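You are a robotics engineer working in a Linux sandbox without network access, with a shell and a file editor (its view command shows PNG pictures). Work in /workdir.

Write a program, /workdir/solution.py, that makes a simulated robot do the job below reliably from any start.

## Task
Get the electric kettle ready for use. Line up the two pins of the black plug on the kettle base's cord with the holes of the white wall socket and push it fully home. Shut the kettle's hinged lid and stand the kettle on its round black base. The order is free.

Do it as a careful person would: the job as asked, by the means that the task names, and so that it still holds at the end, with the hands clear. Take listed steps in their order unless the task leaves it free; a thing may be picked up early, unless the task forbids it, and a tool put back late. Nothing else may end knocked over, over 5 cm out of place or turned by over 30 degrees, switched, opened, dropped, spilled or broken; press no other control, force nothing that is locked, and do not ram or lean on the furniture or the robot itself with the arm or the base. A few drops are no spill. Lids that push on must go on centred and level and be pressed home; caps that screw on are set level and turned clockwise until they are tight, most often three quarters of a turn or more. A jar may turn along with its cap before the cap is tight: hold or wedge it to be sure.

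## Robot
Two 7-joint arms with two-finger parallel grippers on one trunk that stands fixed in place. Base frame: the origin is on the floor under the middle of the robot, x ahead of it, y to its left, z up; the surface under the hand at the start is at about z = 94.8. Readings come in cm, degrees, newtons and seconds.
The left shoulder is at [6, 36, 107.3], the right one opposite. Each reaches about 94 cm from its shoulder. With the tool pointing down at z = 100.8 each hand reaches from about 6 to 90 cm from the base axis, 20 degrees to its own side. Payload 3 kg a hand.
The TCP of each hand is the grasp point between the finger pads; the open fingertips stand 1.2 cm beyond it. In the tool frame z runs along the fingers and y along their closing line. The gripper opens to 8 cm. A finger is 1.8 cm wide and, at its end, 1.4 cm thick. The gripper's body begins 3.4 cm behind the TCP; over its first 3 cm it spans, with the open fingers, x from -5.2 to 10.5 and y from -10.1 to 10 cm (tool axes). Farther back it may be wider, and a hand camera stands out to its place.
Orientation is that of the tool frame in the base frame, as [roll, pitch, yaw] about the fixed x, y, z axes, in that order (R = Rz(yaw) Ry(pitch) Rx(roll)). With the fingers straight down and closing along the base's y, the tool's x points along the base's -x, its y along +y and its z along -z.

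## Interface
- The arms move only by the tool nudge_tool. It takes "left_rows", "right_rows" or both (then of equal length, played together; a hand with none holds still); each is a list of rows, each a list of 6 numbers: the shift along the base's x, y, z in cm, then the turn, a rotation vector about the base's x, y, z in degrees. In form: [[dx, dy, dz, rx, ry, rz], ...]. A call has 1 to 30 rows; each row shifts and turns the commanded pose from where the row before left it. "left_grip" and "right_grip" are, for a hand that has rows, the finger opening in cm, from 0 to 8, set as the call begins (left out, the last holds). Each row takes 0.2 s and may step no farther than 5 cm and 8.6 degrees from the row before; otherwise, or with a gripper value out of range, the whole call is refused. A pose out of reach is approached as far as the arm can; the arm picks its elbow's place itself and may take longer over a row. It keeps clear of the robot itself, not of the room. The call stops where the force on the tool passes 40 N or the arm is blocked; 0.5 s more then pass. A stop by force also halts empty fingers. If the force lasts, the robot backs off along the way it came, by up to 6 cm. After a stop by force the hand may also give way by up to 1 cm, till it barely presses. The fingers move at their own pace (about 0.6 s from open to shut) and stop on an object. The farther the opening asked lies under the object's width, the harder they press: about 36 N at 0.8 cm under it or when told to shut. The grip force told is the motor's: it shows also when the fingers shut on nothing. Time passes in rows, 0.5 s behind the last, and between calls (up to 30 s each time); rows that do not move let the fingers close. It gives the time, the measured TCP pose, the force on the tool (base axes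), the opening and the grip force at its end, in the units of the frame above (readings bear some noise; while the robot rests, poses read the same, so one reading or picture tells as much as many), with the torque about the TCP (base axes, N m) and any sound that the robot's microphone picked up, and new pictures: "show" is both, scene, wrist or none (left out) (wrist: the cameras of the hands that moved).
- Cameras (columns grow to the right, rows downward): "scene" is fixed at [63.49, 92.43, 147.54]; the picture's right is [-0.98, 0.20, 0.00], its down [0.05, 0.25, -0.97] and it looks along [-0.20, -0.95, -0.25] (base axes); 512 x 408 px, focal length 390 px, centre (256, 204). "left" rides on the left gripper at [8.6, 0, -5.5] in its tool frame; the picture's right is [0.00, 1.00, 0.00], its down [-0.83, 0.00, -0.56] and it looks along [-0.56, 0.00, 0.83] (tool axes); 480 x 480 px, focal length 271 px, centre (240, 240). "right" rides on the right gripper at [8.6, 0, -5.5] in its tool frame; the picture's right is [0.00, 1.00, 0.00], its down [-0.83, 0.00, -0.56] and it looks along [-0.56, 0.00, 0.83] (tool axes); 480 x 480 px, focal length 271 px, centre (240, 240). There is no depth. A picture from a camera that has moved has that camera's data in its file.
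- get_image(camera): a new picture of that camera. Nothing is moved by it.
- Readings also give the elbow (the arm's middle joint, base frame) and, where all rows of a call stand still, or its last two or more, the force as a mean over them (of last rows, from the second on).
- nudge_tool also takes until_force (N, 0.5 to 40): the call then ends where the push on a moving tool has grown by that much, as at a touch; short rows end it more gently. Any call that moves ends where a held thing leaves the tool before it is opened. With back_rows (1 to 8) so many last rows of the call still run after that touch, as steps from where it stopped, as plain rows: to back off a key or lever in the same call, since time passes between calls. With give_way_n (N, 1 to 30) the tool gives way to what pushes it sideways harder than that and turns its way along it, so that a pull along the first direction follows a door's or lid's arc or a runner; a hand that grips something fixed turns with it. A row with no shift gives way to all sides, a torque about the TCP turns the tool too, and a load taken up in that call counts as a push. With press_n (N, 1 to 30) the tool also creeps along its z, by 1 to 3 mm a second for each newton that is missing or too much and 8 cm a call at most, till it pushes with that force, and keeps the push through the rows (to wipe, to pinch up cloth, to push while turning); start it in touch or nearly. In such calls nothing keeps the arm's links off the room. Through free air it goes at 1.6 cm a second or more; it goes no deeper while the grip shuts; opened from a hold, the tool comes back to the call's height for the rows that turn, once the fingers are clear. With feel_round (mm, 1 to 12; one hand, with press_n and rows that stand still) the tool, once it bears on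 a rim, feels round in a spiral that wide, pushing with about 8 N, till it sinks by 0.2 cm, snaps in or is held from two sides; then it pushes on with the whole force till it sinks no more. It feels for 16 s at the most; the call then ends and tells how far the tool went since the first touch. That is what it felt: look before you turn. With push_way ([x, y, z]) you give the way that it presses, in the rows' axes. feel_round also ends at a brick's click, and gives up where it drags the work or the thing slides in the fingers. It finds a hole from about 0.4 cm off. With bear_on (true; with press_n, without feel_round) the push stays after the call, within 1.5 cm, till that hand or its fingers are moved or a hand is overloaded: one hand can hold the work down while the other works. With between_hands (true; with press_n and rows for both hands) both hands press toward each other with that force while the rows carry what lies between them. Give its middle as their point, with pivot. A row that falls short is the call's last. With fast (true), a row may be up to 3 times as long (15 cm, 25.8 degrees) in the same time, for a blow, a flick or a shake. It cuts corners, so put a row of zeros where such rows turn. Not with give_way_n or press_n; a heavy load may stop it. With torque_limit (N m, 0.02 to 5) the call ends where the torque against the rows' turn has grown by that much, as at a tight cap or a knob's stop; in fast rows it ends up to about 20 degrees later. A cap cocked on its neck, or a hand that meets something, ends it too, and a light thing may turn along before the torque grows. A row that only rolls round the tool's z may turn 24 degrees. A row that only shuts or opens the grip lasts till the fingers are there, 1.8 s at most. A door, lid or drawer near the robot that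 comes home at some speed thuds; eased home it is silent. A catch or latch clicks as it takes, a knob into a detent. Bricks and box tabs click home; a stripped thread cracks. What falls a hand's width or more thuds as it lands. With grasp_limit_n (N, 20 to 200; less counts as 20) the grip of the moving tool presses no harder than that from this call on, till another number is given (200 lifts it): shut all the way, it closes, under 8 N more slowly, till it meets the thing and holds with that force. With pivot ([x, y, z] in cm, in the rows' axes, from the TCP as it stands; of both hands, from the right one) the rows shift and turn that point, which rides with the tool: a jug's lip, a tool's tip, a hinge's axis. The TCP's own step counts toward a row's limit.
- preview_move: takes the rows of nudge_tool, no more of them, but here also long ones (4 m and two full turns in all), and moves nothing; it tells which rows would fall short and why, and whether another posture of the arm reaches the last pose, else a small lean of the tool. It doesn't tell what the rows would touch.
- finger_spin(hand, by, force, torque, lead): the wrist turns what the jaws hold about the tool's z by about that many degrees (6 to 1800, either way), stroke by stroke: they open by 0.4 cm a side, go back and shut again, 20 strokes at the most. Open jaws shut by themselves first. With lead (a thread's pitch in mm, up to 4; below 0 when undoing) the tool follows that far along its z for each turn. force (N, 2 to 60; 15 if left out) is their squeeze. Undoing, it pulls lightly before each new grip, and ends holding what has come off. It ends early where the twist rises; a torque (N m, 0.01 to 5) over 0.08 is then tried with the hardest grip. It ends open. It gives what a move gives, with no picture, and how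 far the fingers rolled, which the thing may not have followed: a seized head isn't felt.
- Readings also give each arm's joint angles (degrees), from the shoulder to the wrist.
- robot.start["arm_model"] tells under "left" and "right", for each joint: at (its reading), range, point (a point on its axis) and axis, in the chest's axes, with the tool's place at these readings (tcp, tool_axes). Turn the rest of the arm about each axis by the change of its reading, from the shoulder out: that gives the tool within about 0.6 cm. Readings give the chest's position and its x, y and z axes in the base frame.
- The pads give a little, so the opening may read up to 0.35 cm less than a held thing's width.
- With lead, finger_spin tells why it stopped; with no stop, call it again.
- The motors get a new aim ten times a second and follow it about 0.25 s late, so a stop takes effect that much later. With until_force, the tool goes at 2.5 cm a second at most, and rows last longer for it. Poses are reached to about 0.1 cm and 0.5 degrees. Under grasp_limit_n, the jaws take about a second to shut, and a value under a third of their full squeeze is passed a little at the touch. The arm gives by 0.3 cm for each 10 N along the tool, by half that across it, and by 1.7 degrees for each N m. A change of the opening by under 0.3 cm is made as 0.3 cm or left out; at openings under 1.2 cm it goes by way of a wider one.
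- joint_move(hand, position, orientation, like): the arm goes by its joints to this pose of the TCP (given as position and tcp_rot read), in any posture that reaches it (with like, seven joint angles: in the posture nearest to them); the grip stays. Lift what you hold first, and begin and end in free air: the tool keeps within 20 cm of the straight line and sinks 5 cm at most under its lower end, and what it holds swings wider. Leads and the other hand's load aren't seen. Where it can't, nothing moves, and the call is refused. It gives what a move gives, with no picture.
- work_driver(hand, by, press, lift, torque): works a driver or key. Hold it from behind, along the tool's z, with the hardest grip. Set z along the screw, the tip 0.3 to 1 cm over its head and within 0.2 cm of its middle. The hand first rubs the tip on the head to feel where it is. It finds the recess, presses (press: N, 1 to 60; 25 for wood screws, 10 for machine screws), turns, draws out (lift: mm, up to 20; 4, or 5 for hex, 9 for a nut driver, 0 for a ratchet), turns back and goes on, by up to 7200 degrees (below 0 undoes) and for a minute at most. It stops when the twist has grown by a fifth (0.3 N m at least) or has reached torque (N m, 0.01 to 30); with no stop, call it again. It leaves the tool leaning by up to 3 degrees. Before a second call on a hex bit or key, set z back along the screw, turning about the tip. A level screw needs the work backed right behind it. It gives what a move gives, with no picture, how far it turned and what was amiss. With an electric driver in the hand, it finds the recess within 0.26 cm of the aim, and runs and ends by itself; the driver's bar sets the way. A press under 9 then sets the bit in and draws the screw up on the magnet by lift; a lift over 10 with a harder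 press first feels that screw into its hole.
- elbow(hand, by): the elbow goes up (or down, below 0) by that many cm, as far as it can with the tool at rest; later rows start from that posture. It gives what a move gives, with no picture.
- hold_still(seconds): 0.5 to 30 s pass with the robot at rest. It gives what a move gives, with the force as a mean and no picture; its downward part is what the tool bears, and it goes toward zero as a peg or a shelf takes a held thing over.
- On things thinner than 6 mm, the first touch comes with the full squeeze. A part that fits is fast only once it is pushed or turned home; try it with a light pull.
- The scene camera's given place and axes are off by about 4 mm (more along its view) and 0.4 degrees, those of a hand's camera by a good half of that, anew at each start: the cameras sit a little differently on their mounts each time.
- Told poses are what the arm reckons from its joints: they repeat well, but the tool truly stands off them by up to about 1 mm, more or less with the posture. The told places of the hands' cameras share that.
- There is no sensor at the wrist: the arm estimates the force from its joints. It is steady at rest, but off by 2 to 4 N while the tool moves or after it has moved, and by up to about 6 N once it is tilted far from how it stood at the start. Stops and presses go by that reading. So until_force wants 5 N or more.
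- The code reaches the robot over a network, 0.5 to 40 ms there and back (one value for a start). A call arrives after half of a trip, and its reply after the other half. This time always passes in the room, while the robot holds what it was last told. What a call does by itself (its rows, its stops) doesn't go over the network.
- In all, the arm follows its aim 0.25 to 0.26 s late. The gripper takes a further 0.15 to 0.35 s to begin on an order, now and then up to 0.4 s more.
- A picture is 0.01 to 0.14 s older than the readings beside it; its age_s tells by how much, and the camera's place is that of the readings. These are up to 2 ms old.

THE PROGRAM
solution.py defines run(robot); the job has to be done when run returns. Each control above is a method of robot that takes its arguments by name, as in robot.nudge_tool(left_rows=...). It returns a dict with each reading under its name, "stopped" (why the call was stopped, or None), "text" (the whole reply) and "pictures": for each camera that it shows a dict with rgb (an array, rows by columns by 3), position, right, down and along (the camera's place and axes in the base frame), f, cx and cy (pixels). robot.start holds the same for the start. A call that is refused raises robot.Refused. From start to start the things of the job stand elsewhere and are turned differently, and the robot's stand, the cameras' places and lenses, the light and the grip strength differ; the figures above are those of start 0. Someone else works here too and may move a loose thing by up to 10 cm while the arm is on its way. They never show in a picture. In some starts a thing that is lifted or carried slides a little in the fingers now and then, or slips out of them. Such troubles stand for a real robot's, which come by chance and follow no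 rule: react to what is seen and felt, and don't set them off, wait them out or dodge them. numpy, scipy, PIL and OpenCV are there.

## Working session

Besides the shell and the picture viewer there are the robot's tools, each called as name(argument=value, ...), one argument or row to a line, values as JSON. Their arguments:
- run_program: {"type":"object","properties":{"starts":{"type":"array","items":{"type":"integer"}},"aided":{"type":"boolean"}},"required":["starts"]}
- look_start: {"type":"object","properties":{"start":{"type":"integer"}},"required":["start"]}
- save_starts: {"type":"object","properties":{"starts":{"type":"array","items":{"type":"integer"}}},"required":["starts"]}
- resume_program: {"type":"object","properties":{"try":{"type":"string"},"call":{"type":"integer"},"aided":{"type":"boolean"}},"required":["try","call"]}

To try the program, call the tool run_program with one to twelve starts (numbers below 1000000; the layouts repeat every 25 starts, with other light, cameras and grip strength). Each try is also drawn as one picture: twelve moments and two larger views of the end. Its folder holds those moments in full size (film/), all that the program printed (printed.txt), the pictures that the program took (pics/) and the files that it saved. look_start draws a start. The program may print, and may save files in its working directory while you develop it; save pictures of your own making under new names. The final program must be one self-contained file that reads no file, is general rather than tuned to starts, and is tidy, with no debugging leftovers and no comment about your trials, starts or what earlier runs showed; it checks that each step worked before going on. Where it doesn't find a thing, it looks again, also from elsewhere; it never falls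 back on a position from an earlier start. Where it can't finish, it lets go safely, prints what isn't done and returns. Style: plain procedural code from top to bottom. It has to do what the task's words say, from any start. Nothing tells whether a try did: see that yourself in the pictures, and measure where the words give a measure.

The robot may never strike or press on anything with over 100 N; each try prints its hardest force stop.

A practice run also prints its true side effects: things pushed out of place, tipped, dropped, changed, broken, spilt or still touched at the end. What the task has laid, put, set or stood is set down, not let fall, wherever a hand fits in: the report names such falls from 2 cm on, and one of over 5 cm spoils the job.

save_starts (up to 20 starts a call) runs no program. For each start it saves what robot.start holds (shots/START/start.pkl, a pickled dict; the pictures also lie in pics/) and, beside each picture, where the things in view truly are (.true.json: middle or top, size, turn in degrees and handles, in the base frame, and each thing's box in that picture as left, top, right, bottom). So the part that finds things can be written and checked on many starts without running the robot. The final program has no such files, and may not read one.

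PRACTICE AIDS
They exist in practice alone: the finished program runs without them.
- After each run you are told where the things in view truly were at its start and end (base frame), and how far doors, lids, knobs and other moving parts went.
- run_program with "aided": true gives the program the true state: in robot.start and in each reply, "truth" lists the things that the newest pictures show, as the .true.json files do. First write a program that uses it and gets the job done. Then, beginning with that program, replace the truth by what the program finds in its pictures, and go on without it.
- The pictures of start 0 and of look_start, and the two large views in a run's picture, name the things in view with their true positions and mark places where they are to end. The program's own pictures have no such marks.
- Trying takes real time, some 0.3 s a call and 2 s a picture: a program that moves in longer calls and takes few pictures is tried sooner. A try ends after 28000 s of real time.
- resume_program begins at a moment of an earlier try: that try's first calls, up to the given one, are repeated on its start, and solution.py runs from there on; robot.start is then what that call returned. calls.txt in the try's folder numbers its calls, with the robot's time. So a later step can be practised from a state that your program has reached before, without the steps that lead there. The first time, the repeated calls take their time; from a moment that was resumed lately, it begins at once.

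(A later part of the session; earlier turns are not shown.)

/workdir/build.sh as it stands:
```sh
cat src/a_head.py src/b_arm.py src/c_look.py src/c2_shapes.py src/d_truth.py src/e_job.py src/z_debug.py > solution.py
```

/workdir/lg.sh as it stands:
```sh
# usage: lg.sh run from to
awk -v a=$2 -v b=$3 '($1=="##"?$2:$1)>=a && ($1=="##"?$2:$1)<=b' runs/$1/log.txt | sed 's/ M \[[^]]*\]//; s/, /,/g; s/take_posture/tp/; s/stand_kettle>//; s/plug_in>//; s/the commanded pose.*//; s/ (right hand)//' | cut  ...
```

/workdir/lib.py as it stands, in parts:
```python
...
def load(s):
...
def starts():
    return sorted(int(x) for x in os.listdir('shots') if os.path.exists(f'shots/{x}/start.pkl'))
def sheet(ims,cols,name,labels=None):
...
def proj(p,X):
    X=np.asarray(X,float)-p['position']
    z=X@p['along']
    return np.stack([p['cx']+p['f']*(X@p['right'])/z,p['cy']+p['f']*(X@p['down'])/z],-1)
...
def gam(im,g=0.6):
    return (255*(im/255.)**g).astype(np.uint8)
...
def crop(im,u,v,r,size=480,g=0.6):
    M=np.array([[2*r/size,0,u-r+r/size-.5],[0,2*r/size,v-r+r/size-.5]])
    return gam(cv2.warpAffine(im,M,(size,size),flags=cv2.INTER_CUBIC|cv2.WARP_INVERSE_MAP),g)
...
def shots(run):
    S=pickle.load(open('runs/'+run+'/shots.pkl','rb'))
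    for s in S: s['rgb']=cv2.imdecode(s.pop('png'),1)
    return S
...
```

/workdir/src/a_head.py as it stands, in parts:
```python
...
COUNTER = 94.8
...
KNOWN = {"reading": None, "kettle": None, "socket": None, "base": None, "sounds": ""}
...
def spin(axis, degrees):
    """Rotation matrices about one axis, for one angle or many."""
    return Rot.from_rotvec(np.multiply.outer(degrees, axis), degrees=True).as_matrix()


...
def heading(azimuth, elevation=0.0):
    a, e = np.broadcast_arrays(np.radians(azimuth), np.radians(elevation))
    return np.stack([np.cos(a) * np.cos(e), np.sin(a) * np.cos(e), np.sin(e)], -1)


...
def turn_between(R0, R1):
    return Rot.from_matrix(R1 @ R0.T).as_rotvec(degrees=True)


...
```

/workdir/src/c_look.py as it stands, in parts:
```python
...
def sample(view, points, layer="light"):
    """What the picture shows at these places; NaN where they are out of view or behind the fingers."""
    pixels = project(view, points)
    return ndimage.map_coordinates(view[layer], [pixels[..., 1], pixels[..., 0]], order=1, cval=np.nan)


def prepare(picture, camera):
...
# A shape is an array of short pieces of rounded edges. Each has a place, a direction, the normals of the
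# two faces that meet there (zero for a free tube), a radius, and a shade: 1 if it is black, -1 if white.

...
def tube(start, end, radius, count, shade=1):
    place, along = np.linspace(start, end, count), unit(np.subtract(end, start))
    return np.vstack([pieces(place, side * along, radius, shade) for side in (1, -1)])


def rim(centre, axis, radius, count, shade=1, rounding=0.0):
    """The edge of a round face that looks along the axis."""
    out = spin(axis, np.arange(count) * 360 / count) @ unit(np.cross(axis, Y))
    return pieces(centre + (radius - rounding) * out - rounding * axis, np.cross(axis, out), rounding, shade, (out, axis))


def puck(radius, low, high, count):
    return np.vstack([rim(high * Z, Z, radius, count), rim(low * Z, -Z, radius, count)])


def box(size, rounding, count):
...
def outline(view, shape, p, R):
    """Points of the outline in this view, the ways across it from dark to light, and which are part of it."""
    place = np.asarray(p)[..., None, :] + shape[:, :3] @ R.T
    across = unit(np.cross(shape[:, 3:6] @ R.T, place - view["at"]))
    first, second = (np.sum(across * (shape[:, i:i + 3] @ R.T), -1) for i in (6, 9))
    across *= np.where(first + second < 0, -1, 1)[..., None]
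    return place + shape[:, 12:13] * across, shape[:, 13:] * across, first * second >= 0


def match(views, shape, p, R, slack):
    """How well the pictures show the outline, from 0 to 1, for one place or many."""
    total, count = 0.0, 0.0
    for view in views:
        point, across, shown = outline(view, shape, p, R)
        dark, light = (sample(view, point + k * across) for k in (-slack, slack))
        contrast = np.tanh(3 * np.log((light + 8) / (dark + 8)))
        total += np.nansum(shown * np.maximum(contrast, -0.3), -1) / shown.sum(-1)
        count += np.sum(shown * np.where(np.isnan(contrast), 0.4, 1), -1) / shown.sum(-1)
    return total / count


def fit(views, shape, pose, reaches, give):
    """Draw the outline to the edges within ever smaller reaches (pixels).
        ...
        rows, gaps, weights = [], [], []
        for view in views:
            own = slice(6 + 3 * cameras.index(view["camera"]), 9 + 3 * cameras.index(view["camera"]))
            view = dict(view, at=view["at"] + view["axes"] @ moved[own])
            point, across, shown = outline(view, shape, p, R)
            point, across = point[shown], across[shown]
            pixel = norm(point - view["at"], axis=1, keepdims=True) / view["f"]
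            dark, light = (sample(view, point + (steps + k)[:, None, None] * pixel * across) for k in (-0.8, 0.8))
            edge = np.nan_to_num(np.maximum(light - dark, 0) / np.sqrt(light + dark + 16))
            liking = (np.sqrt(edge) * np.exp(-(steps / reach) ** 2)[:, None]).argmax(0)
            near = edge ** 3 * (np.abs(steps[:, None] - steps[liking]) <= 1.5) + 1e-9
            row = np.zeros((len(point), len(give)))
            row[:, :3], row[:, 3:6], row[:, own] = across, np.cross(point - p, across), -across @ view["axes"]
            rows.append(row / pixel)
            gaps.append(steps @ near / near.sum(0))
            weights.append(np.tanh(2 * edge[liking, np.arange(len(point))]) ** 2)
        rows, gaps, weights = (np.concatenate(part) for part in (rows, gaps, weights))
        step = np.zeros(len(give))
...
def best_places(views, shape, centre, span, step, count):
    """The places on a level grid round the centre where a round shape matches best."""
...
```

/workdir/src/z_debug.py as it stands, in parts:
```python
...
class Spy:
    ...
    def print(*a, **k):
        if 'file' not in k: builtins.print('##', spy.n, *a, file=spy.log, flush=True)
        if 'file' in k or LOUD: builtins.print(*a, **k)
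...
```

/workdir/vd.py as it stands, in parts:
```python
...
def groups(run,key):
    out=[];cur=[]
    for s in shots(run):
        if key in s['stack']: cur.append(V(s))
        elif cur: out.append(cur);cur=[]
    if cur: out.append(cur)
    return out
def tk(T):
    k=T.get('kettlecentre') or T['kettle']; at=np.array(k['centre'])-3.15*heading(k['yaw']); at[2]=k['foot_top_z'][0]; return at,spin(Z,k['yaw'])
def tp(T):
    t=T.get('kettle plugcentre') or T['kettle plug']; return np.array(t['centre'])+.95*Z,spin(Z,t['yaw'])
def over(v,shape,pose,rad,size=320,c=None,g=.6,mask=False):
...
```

```bash
cd /workdir && python3 - <<'E'
import re
s=open('src/c_look.py').read()
s=s.replace('''two faces that meet there (zero for a free tube), a radius, and a shade: 1 if it is black, -1 if white.''','''two faces that meet there (zero for a free tube), a radius, and a shade: 1 if it is darker than what lies
# behind it, -1 if lighter, 0 if it may be either.''')
s=s.replace('return place + shape[:, 12:13] * across, shape[:, 13:] * across, first * second >= 0','return place + shape[:, 12:13] * across, np.where(shape[:, 13:] < 0, -across, across), first * second >= 0')
s=s.replace('''        contrast = np.tanh(3 * np.log((light + 8) / (dark + 8)))
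''','''        contrast = np.tanh(3 * np.log((light + 8) / (dark + 8)))
        contrast = np.where(shape[:, 13], contrast, np.abs(contrast))
''')
s=s.replace('''            edge = np.nan_to_num(np.maximum(light - dark, 0) / np.sqrt(light + dark + 16))
''','''            edge = np.nan_to_num((light - dark) / np.sqrt(light + dark + 16))
            edge = np.where(shape[shown, 13], np.maximum(edge, 0), np.abs(edge))
''')
open('src/c_look.py','w').write(s)
E
cat > src/c2_shapes.py <<'E'
KETTLE_BODY = np.vstack([rim(19.6 * Z, -Z, 5.8, 28), rim(19.6 * Z, Z, 5.8, 14), rim(1.1 * Z, -Z, 7.95, 28, -1),
                         tube(3 * Z, 17 * Z, np.linspace(7.9, 6.3, 7), 7, 0)])
KETTLE_HANDLE = np.vstack([tube([7.5, 0, 17.9], [10.3, 0, 17.9], 1.15, 4), tube([12.3, 0, 15], [12.7, 0, 7], 1.05, 7),
                           tube([10.3, 0, 4.3], [8.6, 0, 3.7], 1.1, 2)])
KETTLE = np.vstack([KETTLE_BODY, KETTLE_HANDLE])
OPEN_LID = np.vstack([rim(np.array([5.3, 0, 25.9]), side * heading(0, 8), 5.85, 24) for side in (1, -1)])
LID_KNOB = puck(1.2, 22.1, 22.7, 12) - 1.3 * np.eye(14)[0]
PLUG_BODY = box((3.6, 4.0, 2.4), 0.5, 7)
PLUG_STUB = tube([0, -2.3, 0], [0, -3.2, 0], 0.45, 4)
BASE = puck(8.95, -1.7, 0.6, 48)


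def kettle_in(views, centre, span):
    """The kettle's likeliest pose near the centre, how well it matches, and the views as they fit it."""
    found = []
    for p in best_places(views, KETTLE_BODY, centre, span, 1.0, 4):
        (p, _), seen = fit(views, KETTLE_BODY, (p, np.eye(3)), (6, 3), [3, 3, 0.01, 0.01, 0.01, 0.01])
        turns = spin(Z, np.arange(0, 360, 4))
        R = turns[np.argmax([match(seen, KETTLE_HANDLE, p, R, 0.6) for R in turns])]
        pose, seen = fit(views, KETTLE, (p, R), (4, 3, 2, 2), [3, 3, 0.1, 0.3, 0.3, 20])
        found.append((match(seen, KETTLE, *pose, 0.35), pose, seen))
    return max(found, key=lambda f: f[0])


E
sh build.sh; cat > tk.py <<'E'
from vd import *
for s in starts():
    d,T=load(s); KNOWN['reading']=d
    vs=[dict(prepare(p,c),rgb=p['rgb']) for c,p in d['pictures'].items()]
    t0=time.time(); sc,pose,seen=kettle_in(vs,np.array([55,0,COUNTER]),(40,50)); t=tk(T)
    print(s,'%.2f'%sc,pose[0]-t[0],turn_between(t[1],pose[1]).round(),'handle %.2f lid %.2f knob %.2f'%tuple(match(seen,x,*pose,.4) for x in (KETTLE_HANDLE,OPEN_LID,LID_KNOB)),round(T['kettle lid']['now']),'%.1fs'%(time.time()-t0))
E
python3 tk.py
```

```text
0 0.54 [-0.1  -0.14 -0.02] [-0. -0. -0.] handle 0.50 lid 0.30 knob -0.09 82 1.6s
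1 0.55 [ 0.01  0.09 -0.13] [-0.  0. -2.] handle 0.41 lid 0.51 knob -0.01 82 1.5s
2 0.60 [ 0.28  0.15 -0.02] [-0. -0.  0.] handle 0.53 lid 0.41 knob 0.02 82 1.7s
3 0.46 [-0.43 -0.08 -0.03] [-0.  0.  4.] handle 0.41 lid 0.25 knob -0.00 82 1.4s
4 0.42 [ 0.14 -0.08 -0.  ] [   0.   -0. -128.] handle 0.08 lid 0.11 knob -0.10 82 1.5s
5 0.64 [-0.04 -0.02  0.08] [-0. -1.  1.] handle 0.50 lid 0.25 knob 0.10 0 1.7s
6 0.53 [-0.35  0.91 -0.01] [ 0. -0. -4.] handle 0.63 lid 0.41 knob -0.01 82 1.5s
7 0.59 [-0.01  0.12 -0.05] [-0. -0. -6.] handle 0.45 lid 0.47 knob 0.15 82 1.5s
8 0.62 [ 0.01  0.27 -0.07] [ 0. -0. -1.] handle 0.62 lid 0.25 knob -0.00 82 1.3s
9 0.55 [-0.21 -0.11 -0.02] [-0.  0. -2.] handle 0.54 lid 0.02 knob 0.25 0 0.9s
10 0.53 [-0.17 -0.04 -0.02] [-0. -0.  2.] handle 0.53 lid 0.33 knob 0.02 82 1.3s
11 0.52 [ 0.   -0.58 -0.02] [ 0. -0.  3.] handle 0.28 lid 0.40 knob 0.13 82 1.0s
12 0.64 [ 0.01  0.45 -0.01] [ 0.  0. -1.] handle 0.76 lid 0.42 knob -0.01 82 1.1s
13 0.60 [-0.3  -0.01  0.03] [ 0.  0. -0.] handle 0.72 lid 0.35 knob -0.02 82 1.2s
14 0.48 [-0.4  -0.69 -0.  ] [ 0. -0.  3.] handle 0.61 lid 0.39 knob -0.04 82 1.2s
15 0.53 [-0.04  0.49 -0.03] [ 0. -0. -6.] handle 0.48 lid 0.22 knob 0.10 82 1.2s
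16 0.67 [ 0.21 -0.24 -0.09] [-0.  0. -0.] handle 0.85 lid 0.52 knob -0.04 82 1.4s
17 0.78 [ 0.21  0.14 -0.06] [ 0. -0.  0.] handle 0.83 lid 0.46 knob 0.16 82 1.2s
18 0.56 [ 0.04  0.24 -0.1 ] [ 0. -0.  1.] handle 0.36 lid 0.70 knob -0.14 82 1.3s
19 0.48 [ 0.33  0.37 -0.1 ] [-0. -0. -0.] handle 0.20 lid 0.50 knob 0.06 82 1.1s
20 0.59 [-0.03  0.11 -0.01] [-0. -0. -1.] handle 0.73 lid 0.53 knob -0.01 82 1.3s
22 0.47 [ 0.06 -0.15 -0.1 ] [0. 0. 1.] handle 0.16 lid 0.65 knob -0.00 82 1.2s
23 0.42 [-2.52 -2.84 -0.  ] [ 0.  0. -2.] handle 0.43 lid 0.32 knob -0.03 82 1.4s
24 0.58 [-0.15  0.08 -0.06] [-1. -0. -5.] handle 0.62 lid 0.25 knob 0.26 82 1.8s
25 0.53 [-0.38 -0.15 -0.01] [ 0. -0. -3.] handle 0.49 lid 0.25 knob -0.11 82 1.4s
26 0.54 [-0.03 -0.09 -0.06] [-0.  0.  1.] handle 0.47 lid 0.39 knob -0.09 82 1.3s
27 0.53 [-0.07  0.43 -0.03] [-0. -0.  1.] handle 0.42 lid 0.48 knob 0.05 82 1.4s
28 0.53 [-0.43  0.25 -0.  ] [0. 0. 1.] handle 0.51 lid 0.49 knob 0.06 82 1.2s
29 0.54 [-0.12  0.29 -0.05] [ 1. -0.  0.] handle 0.68 lid 0.42 knob 0.00 82 1.1s
30 0.77 [0.02 0.06 0.07] [ 0. -1.  1.] handle 0.81 lid 0.04 knob 0.08 0 1.3s
31 0.61 [ 0.03  0.17 -0.12] [-0. -0. -1.] handle 0.54 lid 0.59 knob -0.04 82 1.3s
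32 0.59 [ 0.02  0.42 -0.06] [-0. -0. -1.] handle 0.53 lid 0.60 knob 0.07 82 1.2s
33 0.61 [ 0.11  0.05 -0.09] [ 0. -0. -1.] handle 0.49 lid 0.29 knob 0.15 82 1.3s
34 0.31 [ 0.27 -0.34 -0.04] [ -0.   0. -18.] handle 0.23 lid 0.11 knob 0.05 0 1.2s
35 0.71 [ 0.47  0.4  -0.08] [ 0. -0.  1.] handle 0.69 lid 0.41 knob -0.02 82 1.2s
36 0.54 [-0.16 -0.36 -0.03] [ 0.  0. -1.] handle 0.38 lid 0.50 knob -0.01 82 1.2s
37 0.62 [-0.17  0.36 -0.  ] [ 0.  0. -0.] handle 0.75 lid 0.46 knob 0.13 82 1.0s
38 0.67 [ 0.14  0.37 -0.03] [ 0.  0. -1.] handle 0.74 lid 0.43 knob 0.00 82 1.1s
39 0.51 [-1.16  0.02  0.02] [-0. -0.  7.] handle 0.64 lid 0.12 knob -0.04 82 1.0s
```

```bash
cd /workdir && cat >> src/c2_shapes.py <<'E'
def base_in(views, centre, span):
    """The middle of the base's floor, and how well its outline matches."""
    found = []
    for up in (0, 1.8):
        for p in best_places(views, BASE, centre + up * Z, span, 0.7, 4):
            pose, seen = fit(views, BASE, (p, np.eye(3)), (6, 4, 3, 2), [3, 3, 1, 1, 1, 0.01])
            found.append((match(seen, BASE, *pose, 0.3), pose, seen))
    return max(found, key=lambda f: f[0])


E
sh build.sh; cat > t2.py <<'E'
from vd import *
ims=[]
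for run in ('009_start1','009_start2','009_start13','009_start24'):
    for vs in groups(run,'find_kettle'):
        T=vs[-1]['truth']; t=tk(T); sc,pose,seen=kettle_in(vs,t[0]+[3,4,0],(14,14))
        print(run,'%.2f'%sc,pose[0]-t[0],turn_between(t[1],pose[1]).round(1),'handle %.2f lid %.2f knob %.2f'%tuple(match(seen,x,*pose,.4) for x in (KETTLE_HANDLE,OPEN_LID,LID_KNOB)),round(T['kettle lidcentre']['now']))
    for key in ('survey','find_base'):
        vs=groups(run,key)[0]; t=np.array(vs[-1]['truth']['kettle basetop']['top'])
        sc,pose,seen=base_in(vs,np.array([78,-15,96.5]),(20,30)); print(key,'%.2f'%sc,pose[0]-t,turn_between(np.eye(3),pose[1]))
        ims+=[over(v,BASE,pose,12,300) for v in seen[:2 if key=='survey' else 1]]
sheet(ims,6,'v/a.png')
E
python3 t2.py
```

```text
009_start1 0.63 [ 0.1   0.13 -0.02] [ 0.   0.1 -0.3] handle 0.54 lid 0.54 knob 0.19 82
009_start1 0.62 [-0.08  0.04  0.05] [-0.   0.3  0.2] handle 0.58 lid 0.15 knob 0.05 0
009_start1 0.67 [-0.16  0.02  0.12] [ 0.3  0.2 -0.5] handle 0.63 lid 0.14 knob 0.08 0
009_start1 0.66 [-0.3   0.04  0.1 ] [ 0.2  0.5 -0.2] handle 0.62 lid 0.15 knob 0.07 0
survey 0.80 [-0.13 -0.17 -0.1 ] [-0.28  0.42 -0.  ]
find_base 0.77 [-0.12 -0.18 -0.25] [ 0.62 -0.17  0.  ]
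009_start2 0.65 [ 0.01 -0.05 -0.05] [ 0.1 -0.1  0. ] handle 0.48 lid 0.58 knob 0.18 82
009_start2 0.62 [-0.17  0.05  0.03] [-0.   0.2  0.2] handle 0.57 lid 0.07 knob -0.01 0
009_start2 0.67 [-0.09 -0.14  0.19] [ 0.   0.3 -0.3] handle 0.66 lid 0.13 knob 0.13 0
survey 0.88 [-0.08 -0.03 -0.01] [-0.06  0.38 -0.  ]
find_base 0.80 [-0.1  -0.12 -0.07] [0.57 0.24 0.  ]
009_start13 0.66 [-0.02  0.18 -0.01] [ 0.4  0.1 -0. ] handle 0.72 lid 0.52 knob 0.18 82
009_start13 0.70 [-0.23  0.12  0.  ] [ 0.2  0.4 -0.4] handle 0.76 lid 0.14 knob 0.08 0
survey 0.84 [-0.02 -0.05 -0.06] [-0.45  0.4  -0.  ]
find_base 0.80 [-0.17 -0.23 -0.16] [ 0.27 -0.13 -0.  ]
009_start24 0.62 [-0.12 -0.11 -0.11] [-0.1 -0.4 -1.3] handle 0.46 lid 0.69 knob 0.14 82
009_start24 0.63 [-0.01  0.14 -0.02] [-0.1  0.  -0.1] handle 0.55 lid 0.08 knob 0.02 0
009_start24 0.63 [-0.14  0.05  0.07] [ 0.   0.1 -0.8] handle 0.57 lid 0.10 knob -0.00 0
009_start24 0.70 [-0.06  0.17  0.21] [0.1 0.1 0.5] handle 0.68 lid 0.13 knob 0.07 0
survey 0.83 [-0.26 -0.   -0.13] [-0.6   0.41 -0.01]
find_base 0.78 [ 0.19 -0.07 -0.2 ] [0.72 0.14 0.  ]
```

View /workdir/v/a.png

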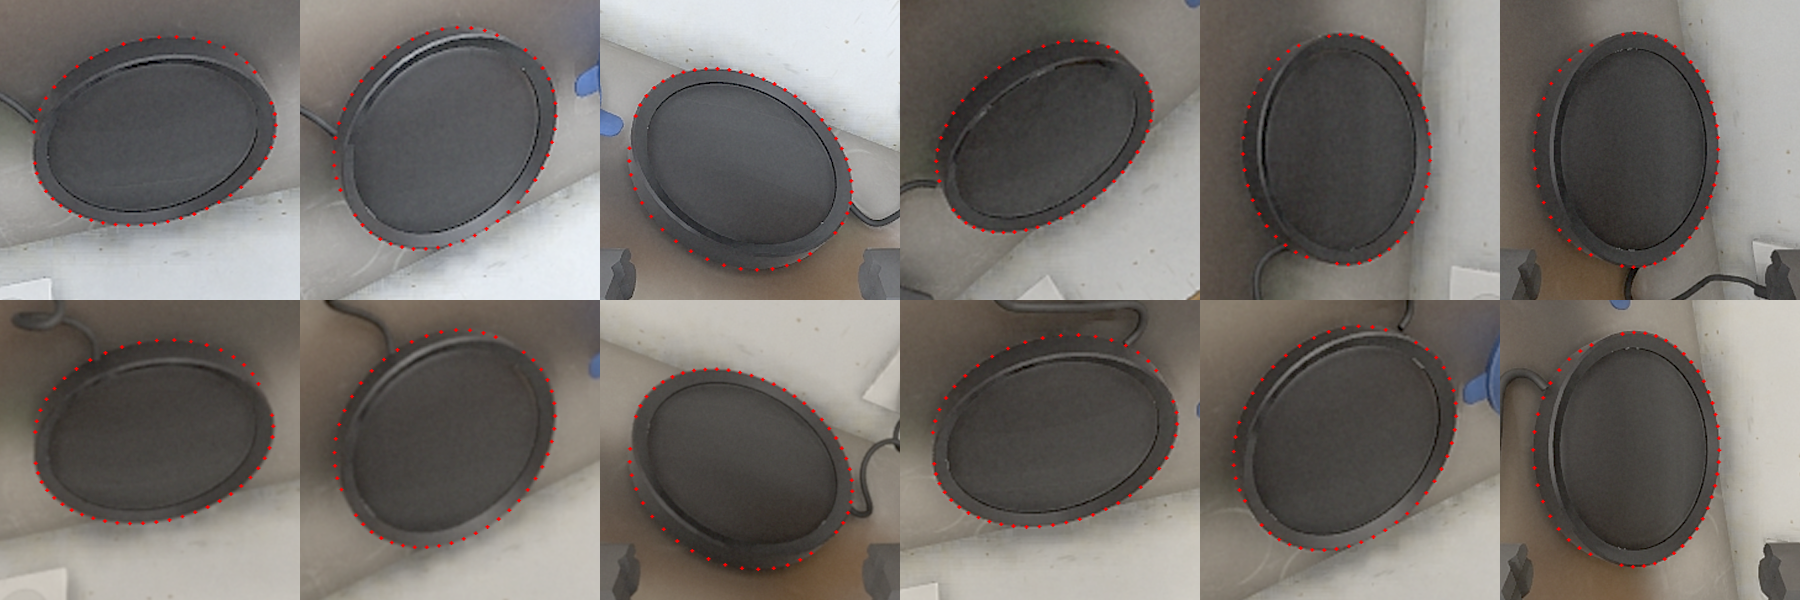

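```bash
cd /workdir && cat > t3.py <<'E'
from vd import *
PINS=np.vstack([tube([x,0,-1.5],[x,0,-2.9],.2,4,0) for x in (-.95,.95)])
sh=np.vstack([PLUG_BODY,PLUG_STUB])
ims=[]
for run in ('009_start1','009_start2','009_start13','009_start24'):
    vs=groups(run,'survey')[0]; t=tp(vs[-1]['truth'])
    P=puck(2,-1.1,1.1,16)
    c=best_places(vs,P,np.array([75,-15,97.7]),(22,30),.7,3); print(c-t[0],match(vs,P,c,np.eye(3),.56))
    vs=groups(run,'find_plug')[0]+groups(run,'plug_again')[0]
    pose,seen=fit(vs,sh,t,(10,6,4,3,2),[2,2,2,30,30,30]); print(run,pose[0]-t[0],turn_between(t[1],pose[1])@t[1],vs[0]['truth']['kettle plugcentre']['tilt'],[match(seen,x,*pose,.12) for x in (PLUG_BODY,PLUG_STUB,PINS)],(seen[0]['at']-vs[0]['at'])@vs[0]['axes'])
    if run[-2:] in('t2','24'): ims+=[over(v,np.vstack([sh,PINS]),pose,5.5,360) for v in seen]
sheet(ims,5,'v/a.png')
E
python3 t3.py
```

```text
[[ -0.5   -0.6   -0.15]
 [ -5.4   -7.6   -0.15]
 [-16.6   14.1   -0.15]] [0.55 0.49 0.49]
009_start1 [-0.24 -0.1  -0.  ] [3.91 0.45 0.56] 7 [np.float64(0.6476767085847401), np.float64(0.2044482570141554), np.float64(0.2645153865218163)] [ 0.2  -0.07 -0.45]
[[-11.9   22.1   -0.15]
 [-14.    34.    -0.15]
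 [-13.3   38.9   -0.15]] [0.49 0.47 0.47]
009_start2 [ 0.04 -0.1   0.03] [ 9.61 -0.83  0.79] 8 [np.float64(0.5542414029439291), np.float64(0.16569421850144864), np.float64(0.3051006555557251)] [-0.12 -0.18 -0.54]
[[ 0.3  -0.1  -0.15]
 [-4.6   5.5  -0.15]
 [27.6   1.3  -0.15]] [0.62 0.5  0.46]
009_start13 [-0.12  0.01  0.04] [-3.09 -2.06  0.01] 0 [np.float64(0.6314887500944592), np.float64(0.37681429386138915), np.float64(0.22332961708307267)] [-0.07  0.07 -0.79]
[[-0.6  -0.3  -0.15]
 [-2.   -3.1  -0.15]
 [-9.7  -6.6  -0.15]] [0.68 0.62 0.52]
009_start24 [-0.33  0.07 -0.15] [-1.5  -0.3   0.24] 1 [np.float64(0.5364867278507778), np.float64(0.15005993098020554), np.float64(0.16229401156306267)] [-0.11  0.06 -0.23]
```

View /workdir/v/a.png

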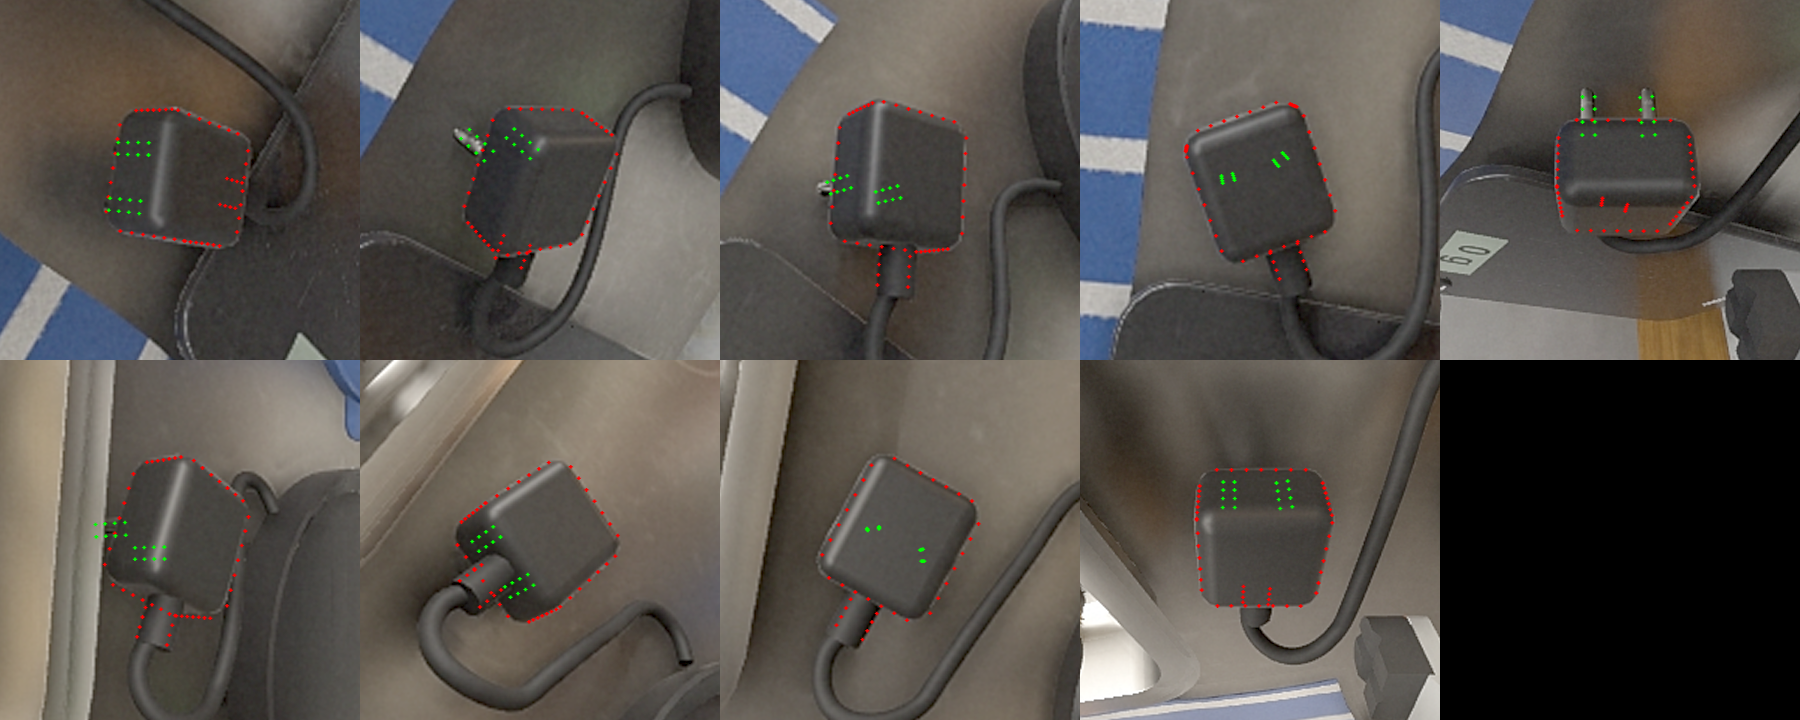

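```bash
cd /workdir && python3 -c "
from lib import *
ims=[];L=[]
for run,ns in (('009_start13',[99,102,126,130,133]),):
    for s in shots(run):
        if s['n'] in ns: ims.append(cv2.resize(gam(s['rgb'],.7),(360,360),interpolation=cv2.INTER_AREA)); L.append(s['n'])
for run in ('009_start1','009_start2'):
    S=[s for s in shots(run) if 'plug_in_hand' in s['stack']]
    for s in S: ims.append(crop(s['rgb'],240,270,110,360,.7)); L.append(run[-2:]+' %d'%s['n'])
S=[s for s in shots('009_start2') if s['stack']==['stand_kettle','snap']]
ims.append(cv2.resize(gam(S[-1]['rgb'],.7),(360,360))); L.append('t2')
sheet(ims,5,'v/a.png',L)
"
```

```text
(no output)
```

View /workdir/v/a.png

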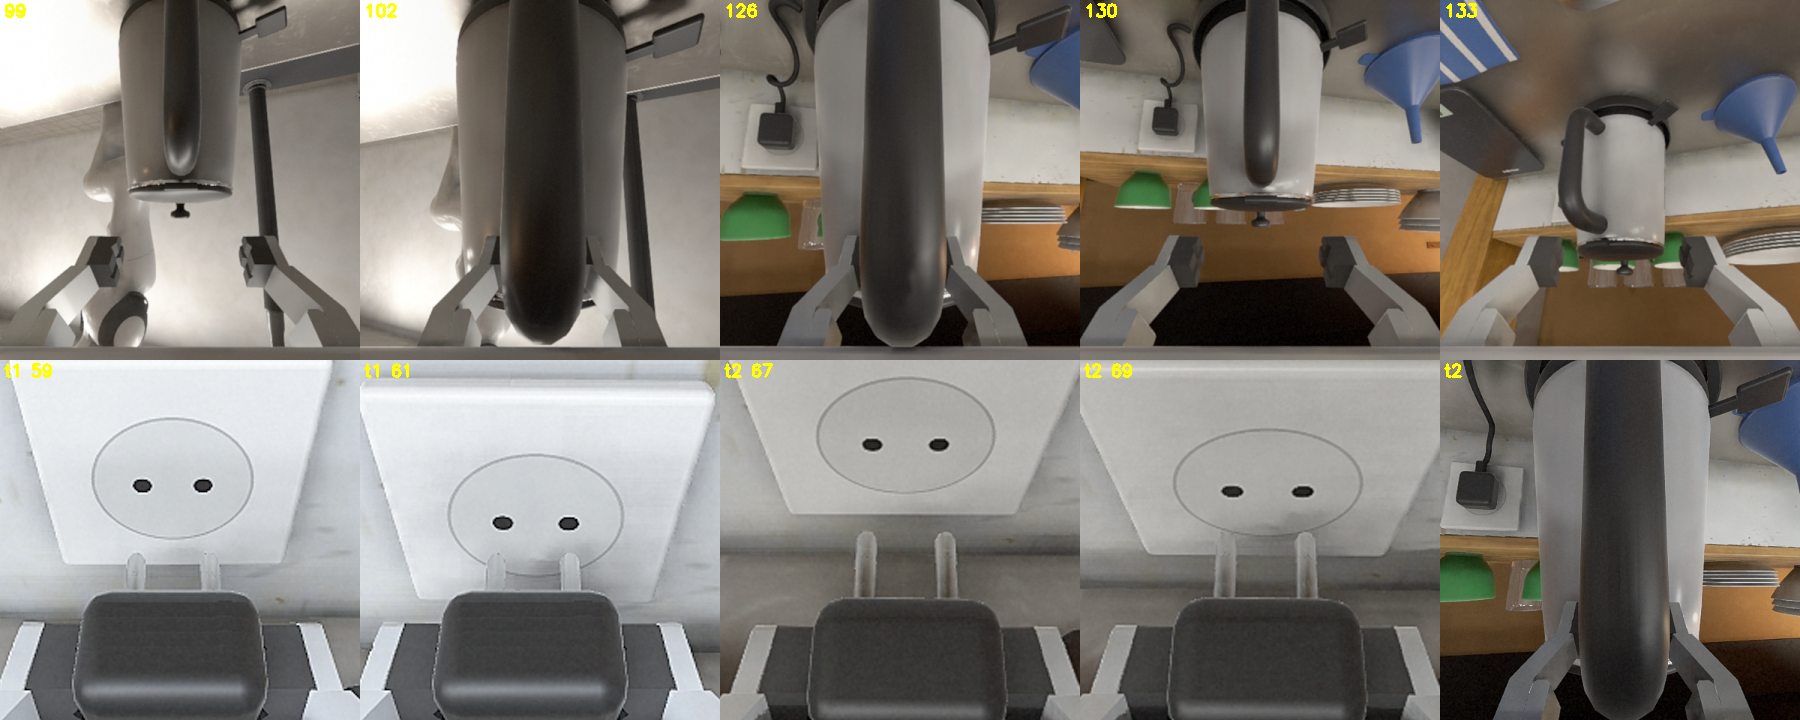

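```bash
cd /workdir && cat > cal2.py <<'E'
from vd import *
from scipy.optimize import minimize
G=[groups(run,'find_plug')[0]+groups(run,'plug_again')[0] for run in ('009_start1','009_start2','009_start13','009_start24')]
def resp(shape,sl,ab=False):
    t=n=0
    for pose,vs in data:
        for v in vs:
            P,D,ok=outline(v,shape,*pose); P=P[ok];D=D[ok]
            a,b=sample(v,P-sl*D),sample(v,P+sl*D); e=(b-a)/np.sqrt(a+b+16)
            if ab: e=np.abs(e)
            t+=np.nansum(np.sign(e)*np.abs(e)**.7); n+=np.sum(~np.isnan(e))
    return t/n
def opt(name,f,x0,**k):
    x=np.array(x0,float)
    for sl in (.15,.05):
        x=minimize(lambda x:-resp(f(x),sl=sl,**k),x,method='Nelder-Mead',options=dict(xatol=.005,fatol=1e-3,initial_simplex=np.vstack([x,x+.1*np.eye(len(x))]))).x
    print(name,x,resp(f(x),.05,**k)); return x
for x in ([3.6,4,2.4,.5],[3.5,3.9,2.3,.4]):
  for it in range(3):
    data=[fit(vs,box(x[:3],x[3],7),tp(vs[0]['truth']),(10,6,4,3,2),[2,2,2,30,30,30]) for vs in G]
    print([((d[1][0]['at']-vs[0]['at'])@vs[0]['axes'])[2].round(2) for d,vs in zip(data,G)],[(turn_between(tp(vs[0]['truth'])[1],d[0][1])@d[0][1]).round(1) for d,vs in zip(data,G)])
    x=opt('box',lambda x:box(x[:3],x[3],7),x)
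opt('stub',lambda x:tube([0,-2.3,x[0]],[0,-3.2,x[0]],x[1],4),[0.2,.5])
opt('pins',lambda x:np.vstack([tube([s,x[0],-1.5],[s,x[0],-2.9],x[1],4,0) for s in (-.95,.95)]),[0,.2],ab=True)
E
python3 cal2.py
```

```text
[np.float64(-0.44), np.float64(-0.52), np.float64(-0.78), np.float64(-0.32)] [array([3.6, 0.7, 0.1]), array([10.3, -0.6,  0.4]), array([-2.2, -2.6,  0. ]), array([-2.7, -0.1,  0. ])]
box [3.58 3.95 2.34 0.49] 1.0899307816116899
[np.float64(-0.31), np.float64(-0.36), np.float64(-0.67), np.float64(-0.27)] [array([ 4.2,  0.5, -0.1]), array([ 9.7, -0.6,  0.3]), array([-1.7, -2.1,  0. ]), array([-3.1, -0.2,  0.3])]
box [3.56 3.93 2.31 0.49] 1.1260756235274056
[np.float64(-0.21), np.float64(-0.25), np.float64(-0.57), np.float64(-0.19)] [array([ 4.5,  0.4, -0.1]), array([ 9.4, -0.6,  0.4]), array([-1.8, -1.6,  0. ]), array([-2.9, -0.1,  0.3])]
box [3.55 3.91 2.28 0.49] 1.1535504053509424
[np.float64(-0.2), np.float64(-0.31), np.float64(-0.54), np.float64(-0.12)] [array([4.3, 0.4, 0.2]), array([ 9.9, -0.7,  0.7]), array([-1.2, -1.2, -0.1]), array([-1.2, -0.2, -0. ])]
box [3.54 3.92 2.32 0.51] 1.1455777284329531
[np.float64(-0.11), np.float64(-0.16), np.float64(-0.47), np.float64(-0.09)] [array([ 4.8,  0.4, -0.1]), array([ 9.3, -0.5,  0.4]), array([-1.8, -1.3,  0. ]), array([-2.3, -0. ,  0.3])]
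box [3.53 3.89 2.28 0.49] 1.1785702982907573
[np.float64(-0.05), np.float64(-0.07), np.float64(-0.4), np.float64(-0.04)] [array([ 5.2,  0.1, -0.2]), array([ 9. , -0.6,  0.4]), array([-1.9, -1. ,  0. ]), array([-2.3,  0.1,  0.3])]
box [3.51 3.87 2.23 0.48] 1.1995625975270752
stub [0.15 0.55] 0.7142001202231959
pins [0.14 0.21] 0.3639374532197651
```

```bash
cd /workdir && grep -n -i "left the" runs/009_start24/log.txt | cut -c1-330; n=$(grep -i "left the" runs/009_start24/log.txt | tail -1 | cut -d' ' -f1); sh lg.sh 009_start24 $((n-5)) $((n+1)) 260; python3 -c "
from lib import *
for s in (1,5):
  d,T=load(s)
  for k in ('steel pan','dish cloth','kitchen scale','side plate','funnel','measuring jug'): print(s,k,{a:b for a,b in T[k].items() if a in('centre','size','yaw','foot_top_z')})
"; cat runs/009_start24/printed.txt | head; ls runs/009_start24
```

```text
54:49 82.3 plug_in>follow>take_posture r [69.49, -3.76, 100.71] [-12, 53, 64, 76, -52, 84, -187] F [-0.1, -0.4, 1.5] M [-0.02, 0.09, 0.07] w 0.0  stopped (right hand): the held thing left the tool; the commanded pose is now the measured plug[70.6, -2.0, 96.9]/-17.0/46 ttle[32.1, -4.3, 104.6]/119.0/0
55:## 49 TROUBLE plug_in stopped (right hand): the held thing left the tool; the commanded pose is now the measured one
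87:78 133.5 plug_in>follow>take_posture r [69.26, -3.9, 100.37] [-12, 52, 64, 77, -52, 83, -188] F [0.9, 0.2, -0.2] M [0.09, 0.25, 0.07] w 0.0  stopped (right hand): the held thing left the tool; the commanded pose is now the measured plug[68.9, -2.0, 96.7]/-14.0/31 ttle[32.1, -4.3, 104.6]/119.0/0
88:## 78 TROUBLE plug_in stopped (right hand): the held thing left the tool; the commanded pose is now the measured one
211:195 316.7 stand_kettle>snap r [34.29, -12.96, 115.32] [72, -59, -44, 155, 5, 54, -68] F [-0.2, 4.0, -1.3] M [0.08, 0.28, 0.05] w 0.0 click stopped in row 2 (right hand): the held thing left the tool; the commanded pose is now the plug[68.8, -1.6, 96.7]/-19.0/30 ttle[33.0, -8.8, 104.6]/-73.0/0
190 307.0 kettle_again>snap r [35.57,-18.19,119.59] [69,-62,-44,148,3,66,-68] F [0.9,3.6,-1.4] w 6.0   plug[68.8,-1.6,96.7]/-19.0/30 ttle[32.8,-8.0,104.6]/-75.0/0
191 311.6 glide r [34.13,-12.81,111.95] [73,-58,-46,158,4,50,-71] F [0.4,3.2,-0.3] w 6.0   plug[68.8,-1.6,96.7]/-19.0/30 ttle[32.8,-8.0,104.6]/-75.0/0
192 313.1 stand_kettle r [34.12,-12.82,111.94] [73,-58,-46,158,5,50,-71] F [-0.8,2.0,-1.3] w 2.38   plug[68.8,-1.6,96.7]/-19.0/30 ttle[32.8,-8.0,104.6]/-75.0/0
193 314.0 snap r [34.12,-12.82,111.94] [73,-58,-46,158,5,50,-71] F [-0.7,2.0,-1.3] w 2.38   plug[68.8,-1.6,96.7]/-19.0/30 ttle[32.8,-8.0,104.6]/-75.0/0
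194 315.6 glide r [34.12,-12.78,114.59] [73,-58,-44,155,5,53,-69] F [4.3,2.3,-0.1] w 2.15   plug[68.8,-1.6,96.7]/-19.0/30 ttle[33.0,-8.8,104.6]/-75.0/0
195 316.7 snap r [34.29,-12.96,115.32] [72,-59,-44,155,5,54,-68] F [-0.2,4.0,-1.3] w 0.0 click stopped in row 2: the held thing left the tool; 
196 317.6 follow>tp r [34.84,-16.98,114.91] [68,-61,-45,154,4,60,-72] F [1.0,1.7,11.1] w 0.0   plug[68.8,-1.6,96.7]/-19.0/30 ttle[33.3,-10.9,105.2]/-73.0/12
calls.txt
film
film.png
log.txt
pics
printed.txt
shots.pkl
solution.pyTraceback (most recent call last):
  File "<string>", line 5, in <module>
    for k in ('steel pan','dish cloth','kitchen scale','side plate','funnel','measuring jug'): print(s,k,{a:b for a,b in T[k].items() if a in('centre','size','yaw','foot_top_z')})
                                                                                                                         ~^^^
KeyError: 'steel pan'
```

```bash
cd /workdir && python3 -c "
from lib import *
T=shots('009_start1')[-1]['truth']
for k in ('steel pan','dish cloth','kitchen scale','kitchen scale tare button','side plate','funnel','measuring jug','wall socket'): print(k,{a:b for a,b in T[k+'centre'].items() if a in('centre','size','yaw','foot_top_z')})
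ims=[]
for s in (5,19,0):
  d,T=load(s); p=d['pictures']['left' if s==5 else 'scene']
  if s==5: ims.append(gam(p['rgb'],.7))
  else:
    u=proj(p,T['kettle plug']['centre']); ims.append(crop(p['rgb'],u[0],u[1],40,480))
sheet(ims,3,'v/a.png')
"
```

```text
steel pan {'centre': [56.5, 5.0, 96.8], 'size': [26.5, 16.2, 4.0], 'yaw': -90.0, 'foot_top_z': [94.8, 98.8]}
dish cloth {'centre': [58.2, -27.2, 94.9]}
kitchen scale {'centre': [80.0, -35.0, 95.7], 'size': [17.0, 22.0, 1.8], 'yaw': -90.0, 'foot_top_z': [94.8, 96.6]}
kitchen scale tare button {'centre': [71.4, -40.5, 96.7]}
side plate {'centre': [56.5, 30.0, 95.8], 'size': [20.0, 19.7, 2.0], 'yaw': -90.0, 'foot_top_z': [94.8, 96.8]}
funnel {'centre': [85.0, 13.0, 101.0], 'size': [13.5, 11.5, 12.5], 'yaw': -90.0, 'foot_top_z': [94.8, 107.3]}
measuring jug {'centre': [74.5, 24.0, 102.0], 'size': [17.3, 12.0, 14.5], 'yaw': -90.0, 'foot_top_z': [94.8, 109.3]}
wall socket {'centre': [95.2, -21.5, 103.6], 'size': [8.4, 8.4, 2.2], 'yaw': -90.0, 'foot_top_z': [99.4, 107.8]}
```

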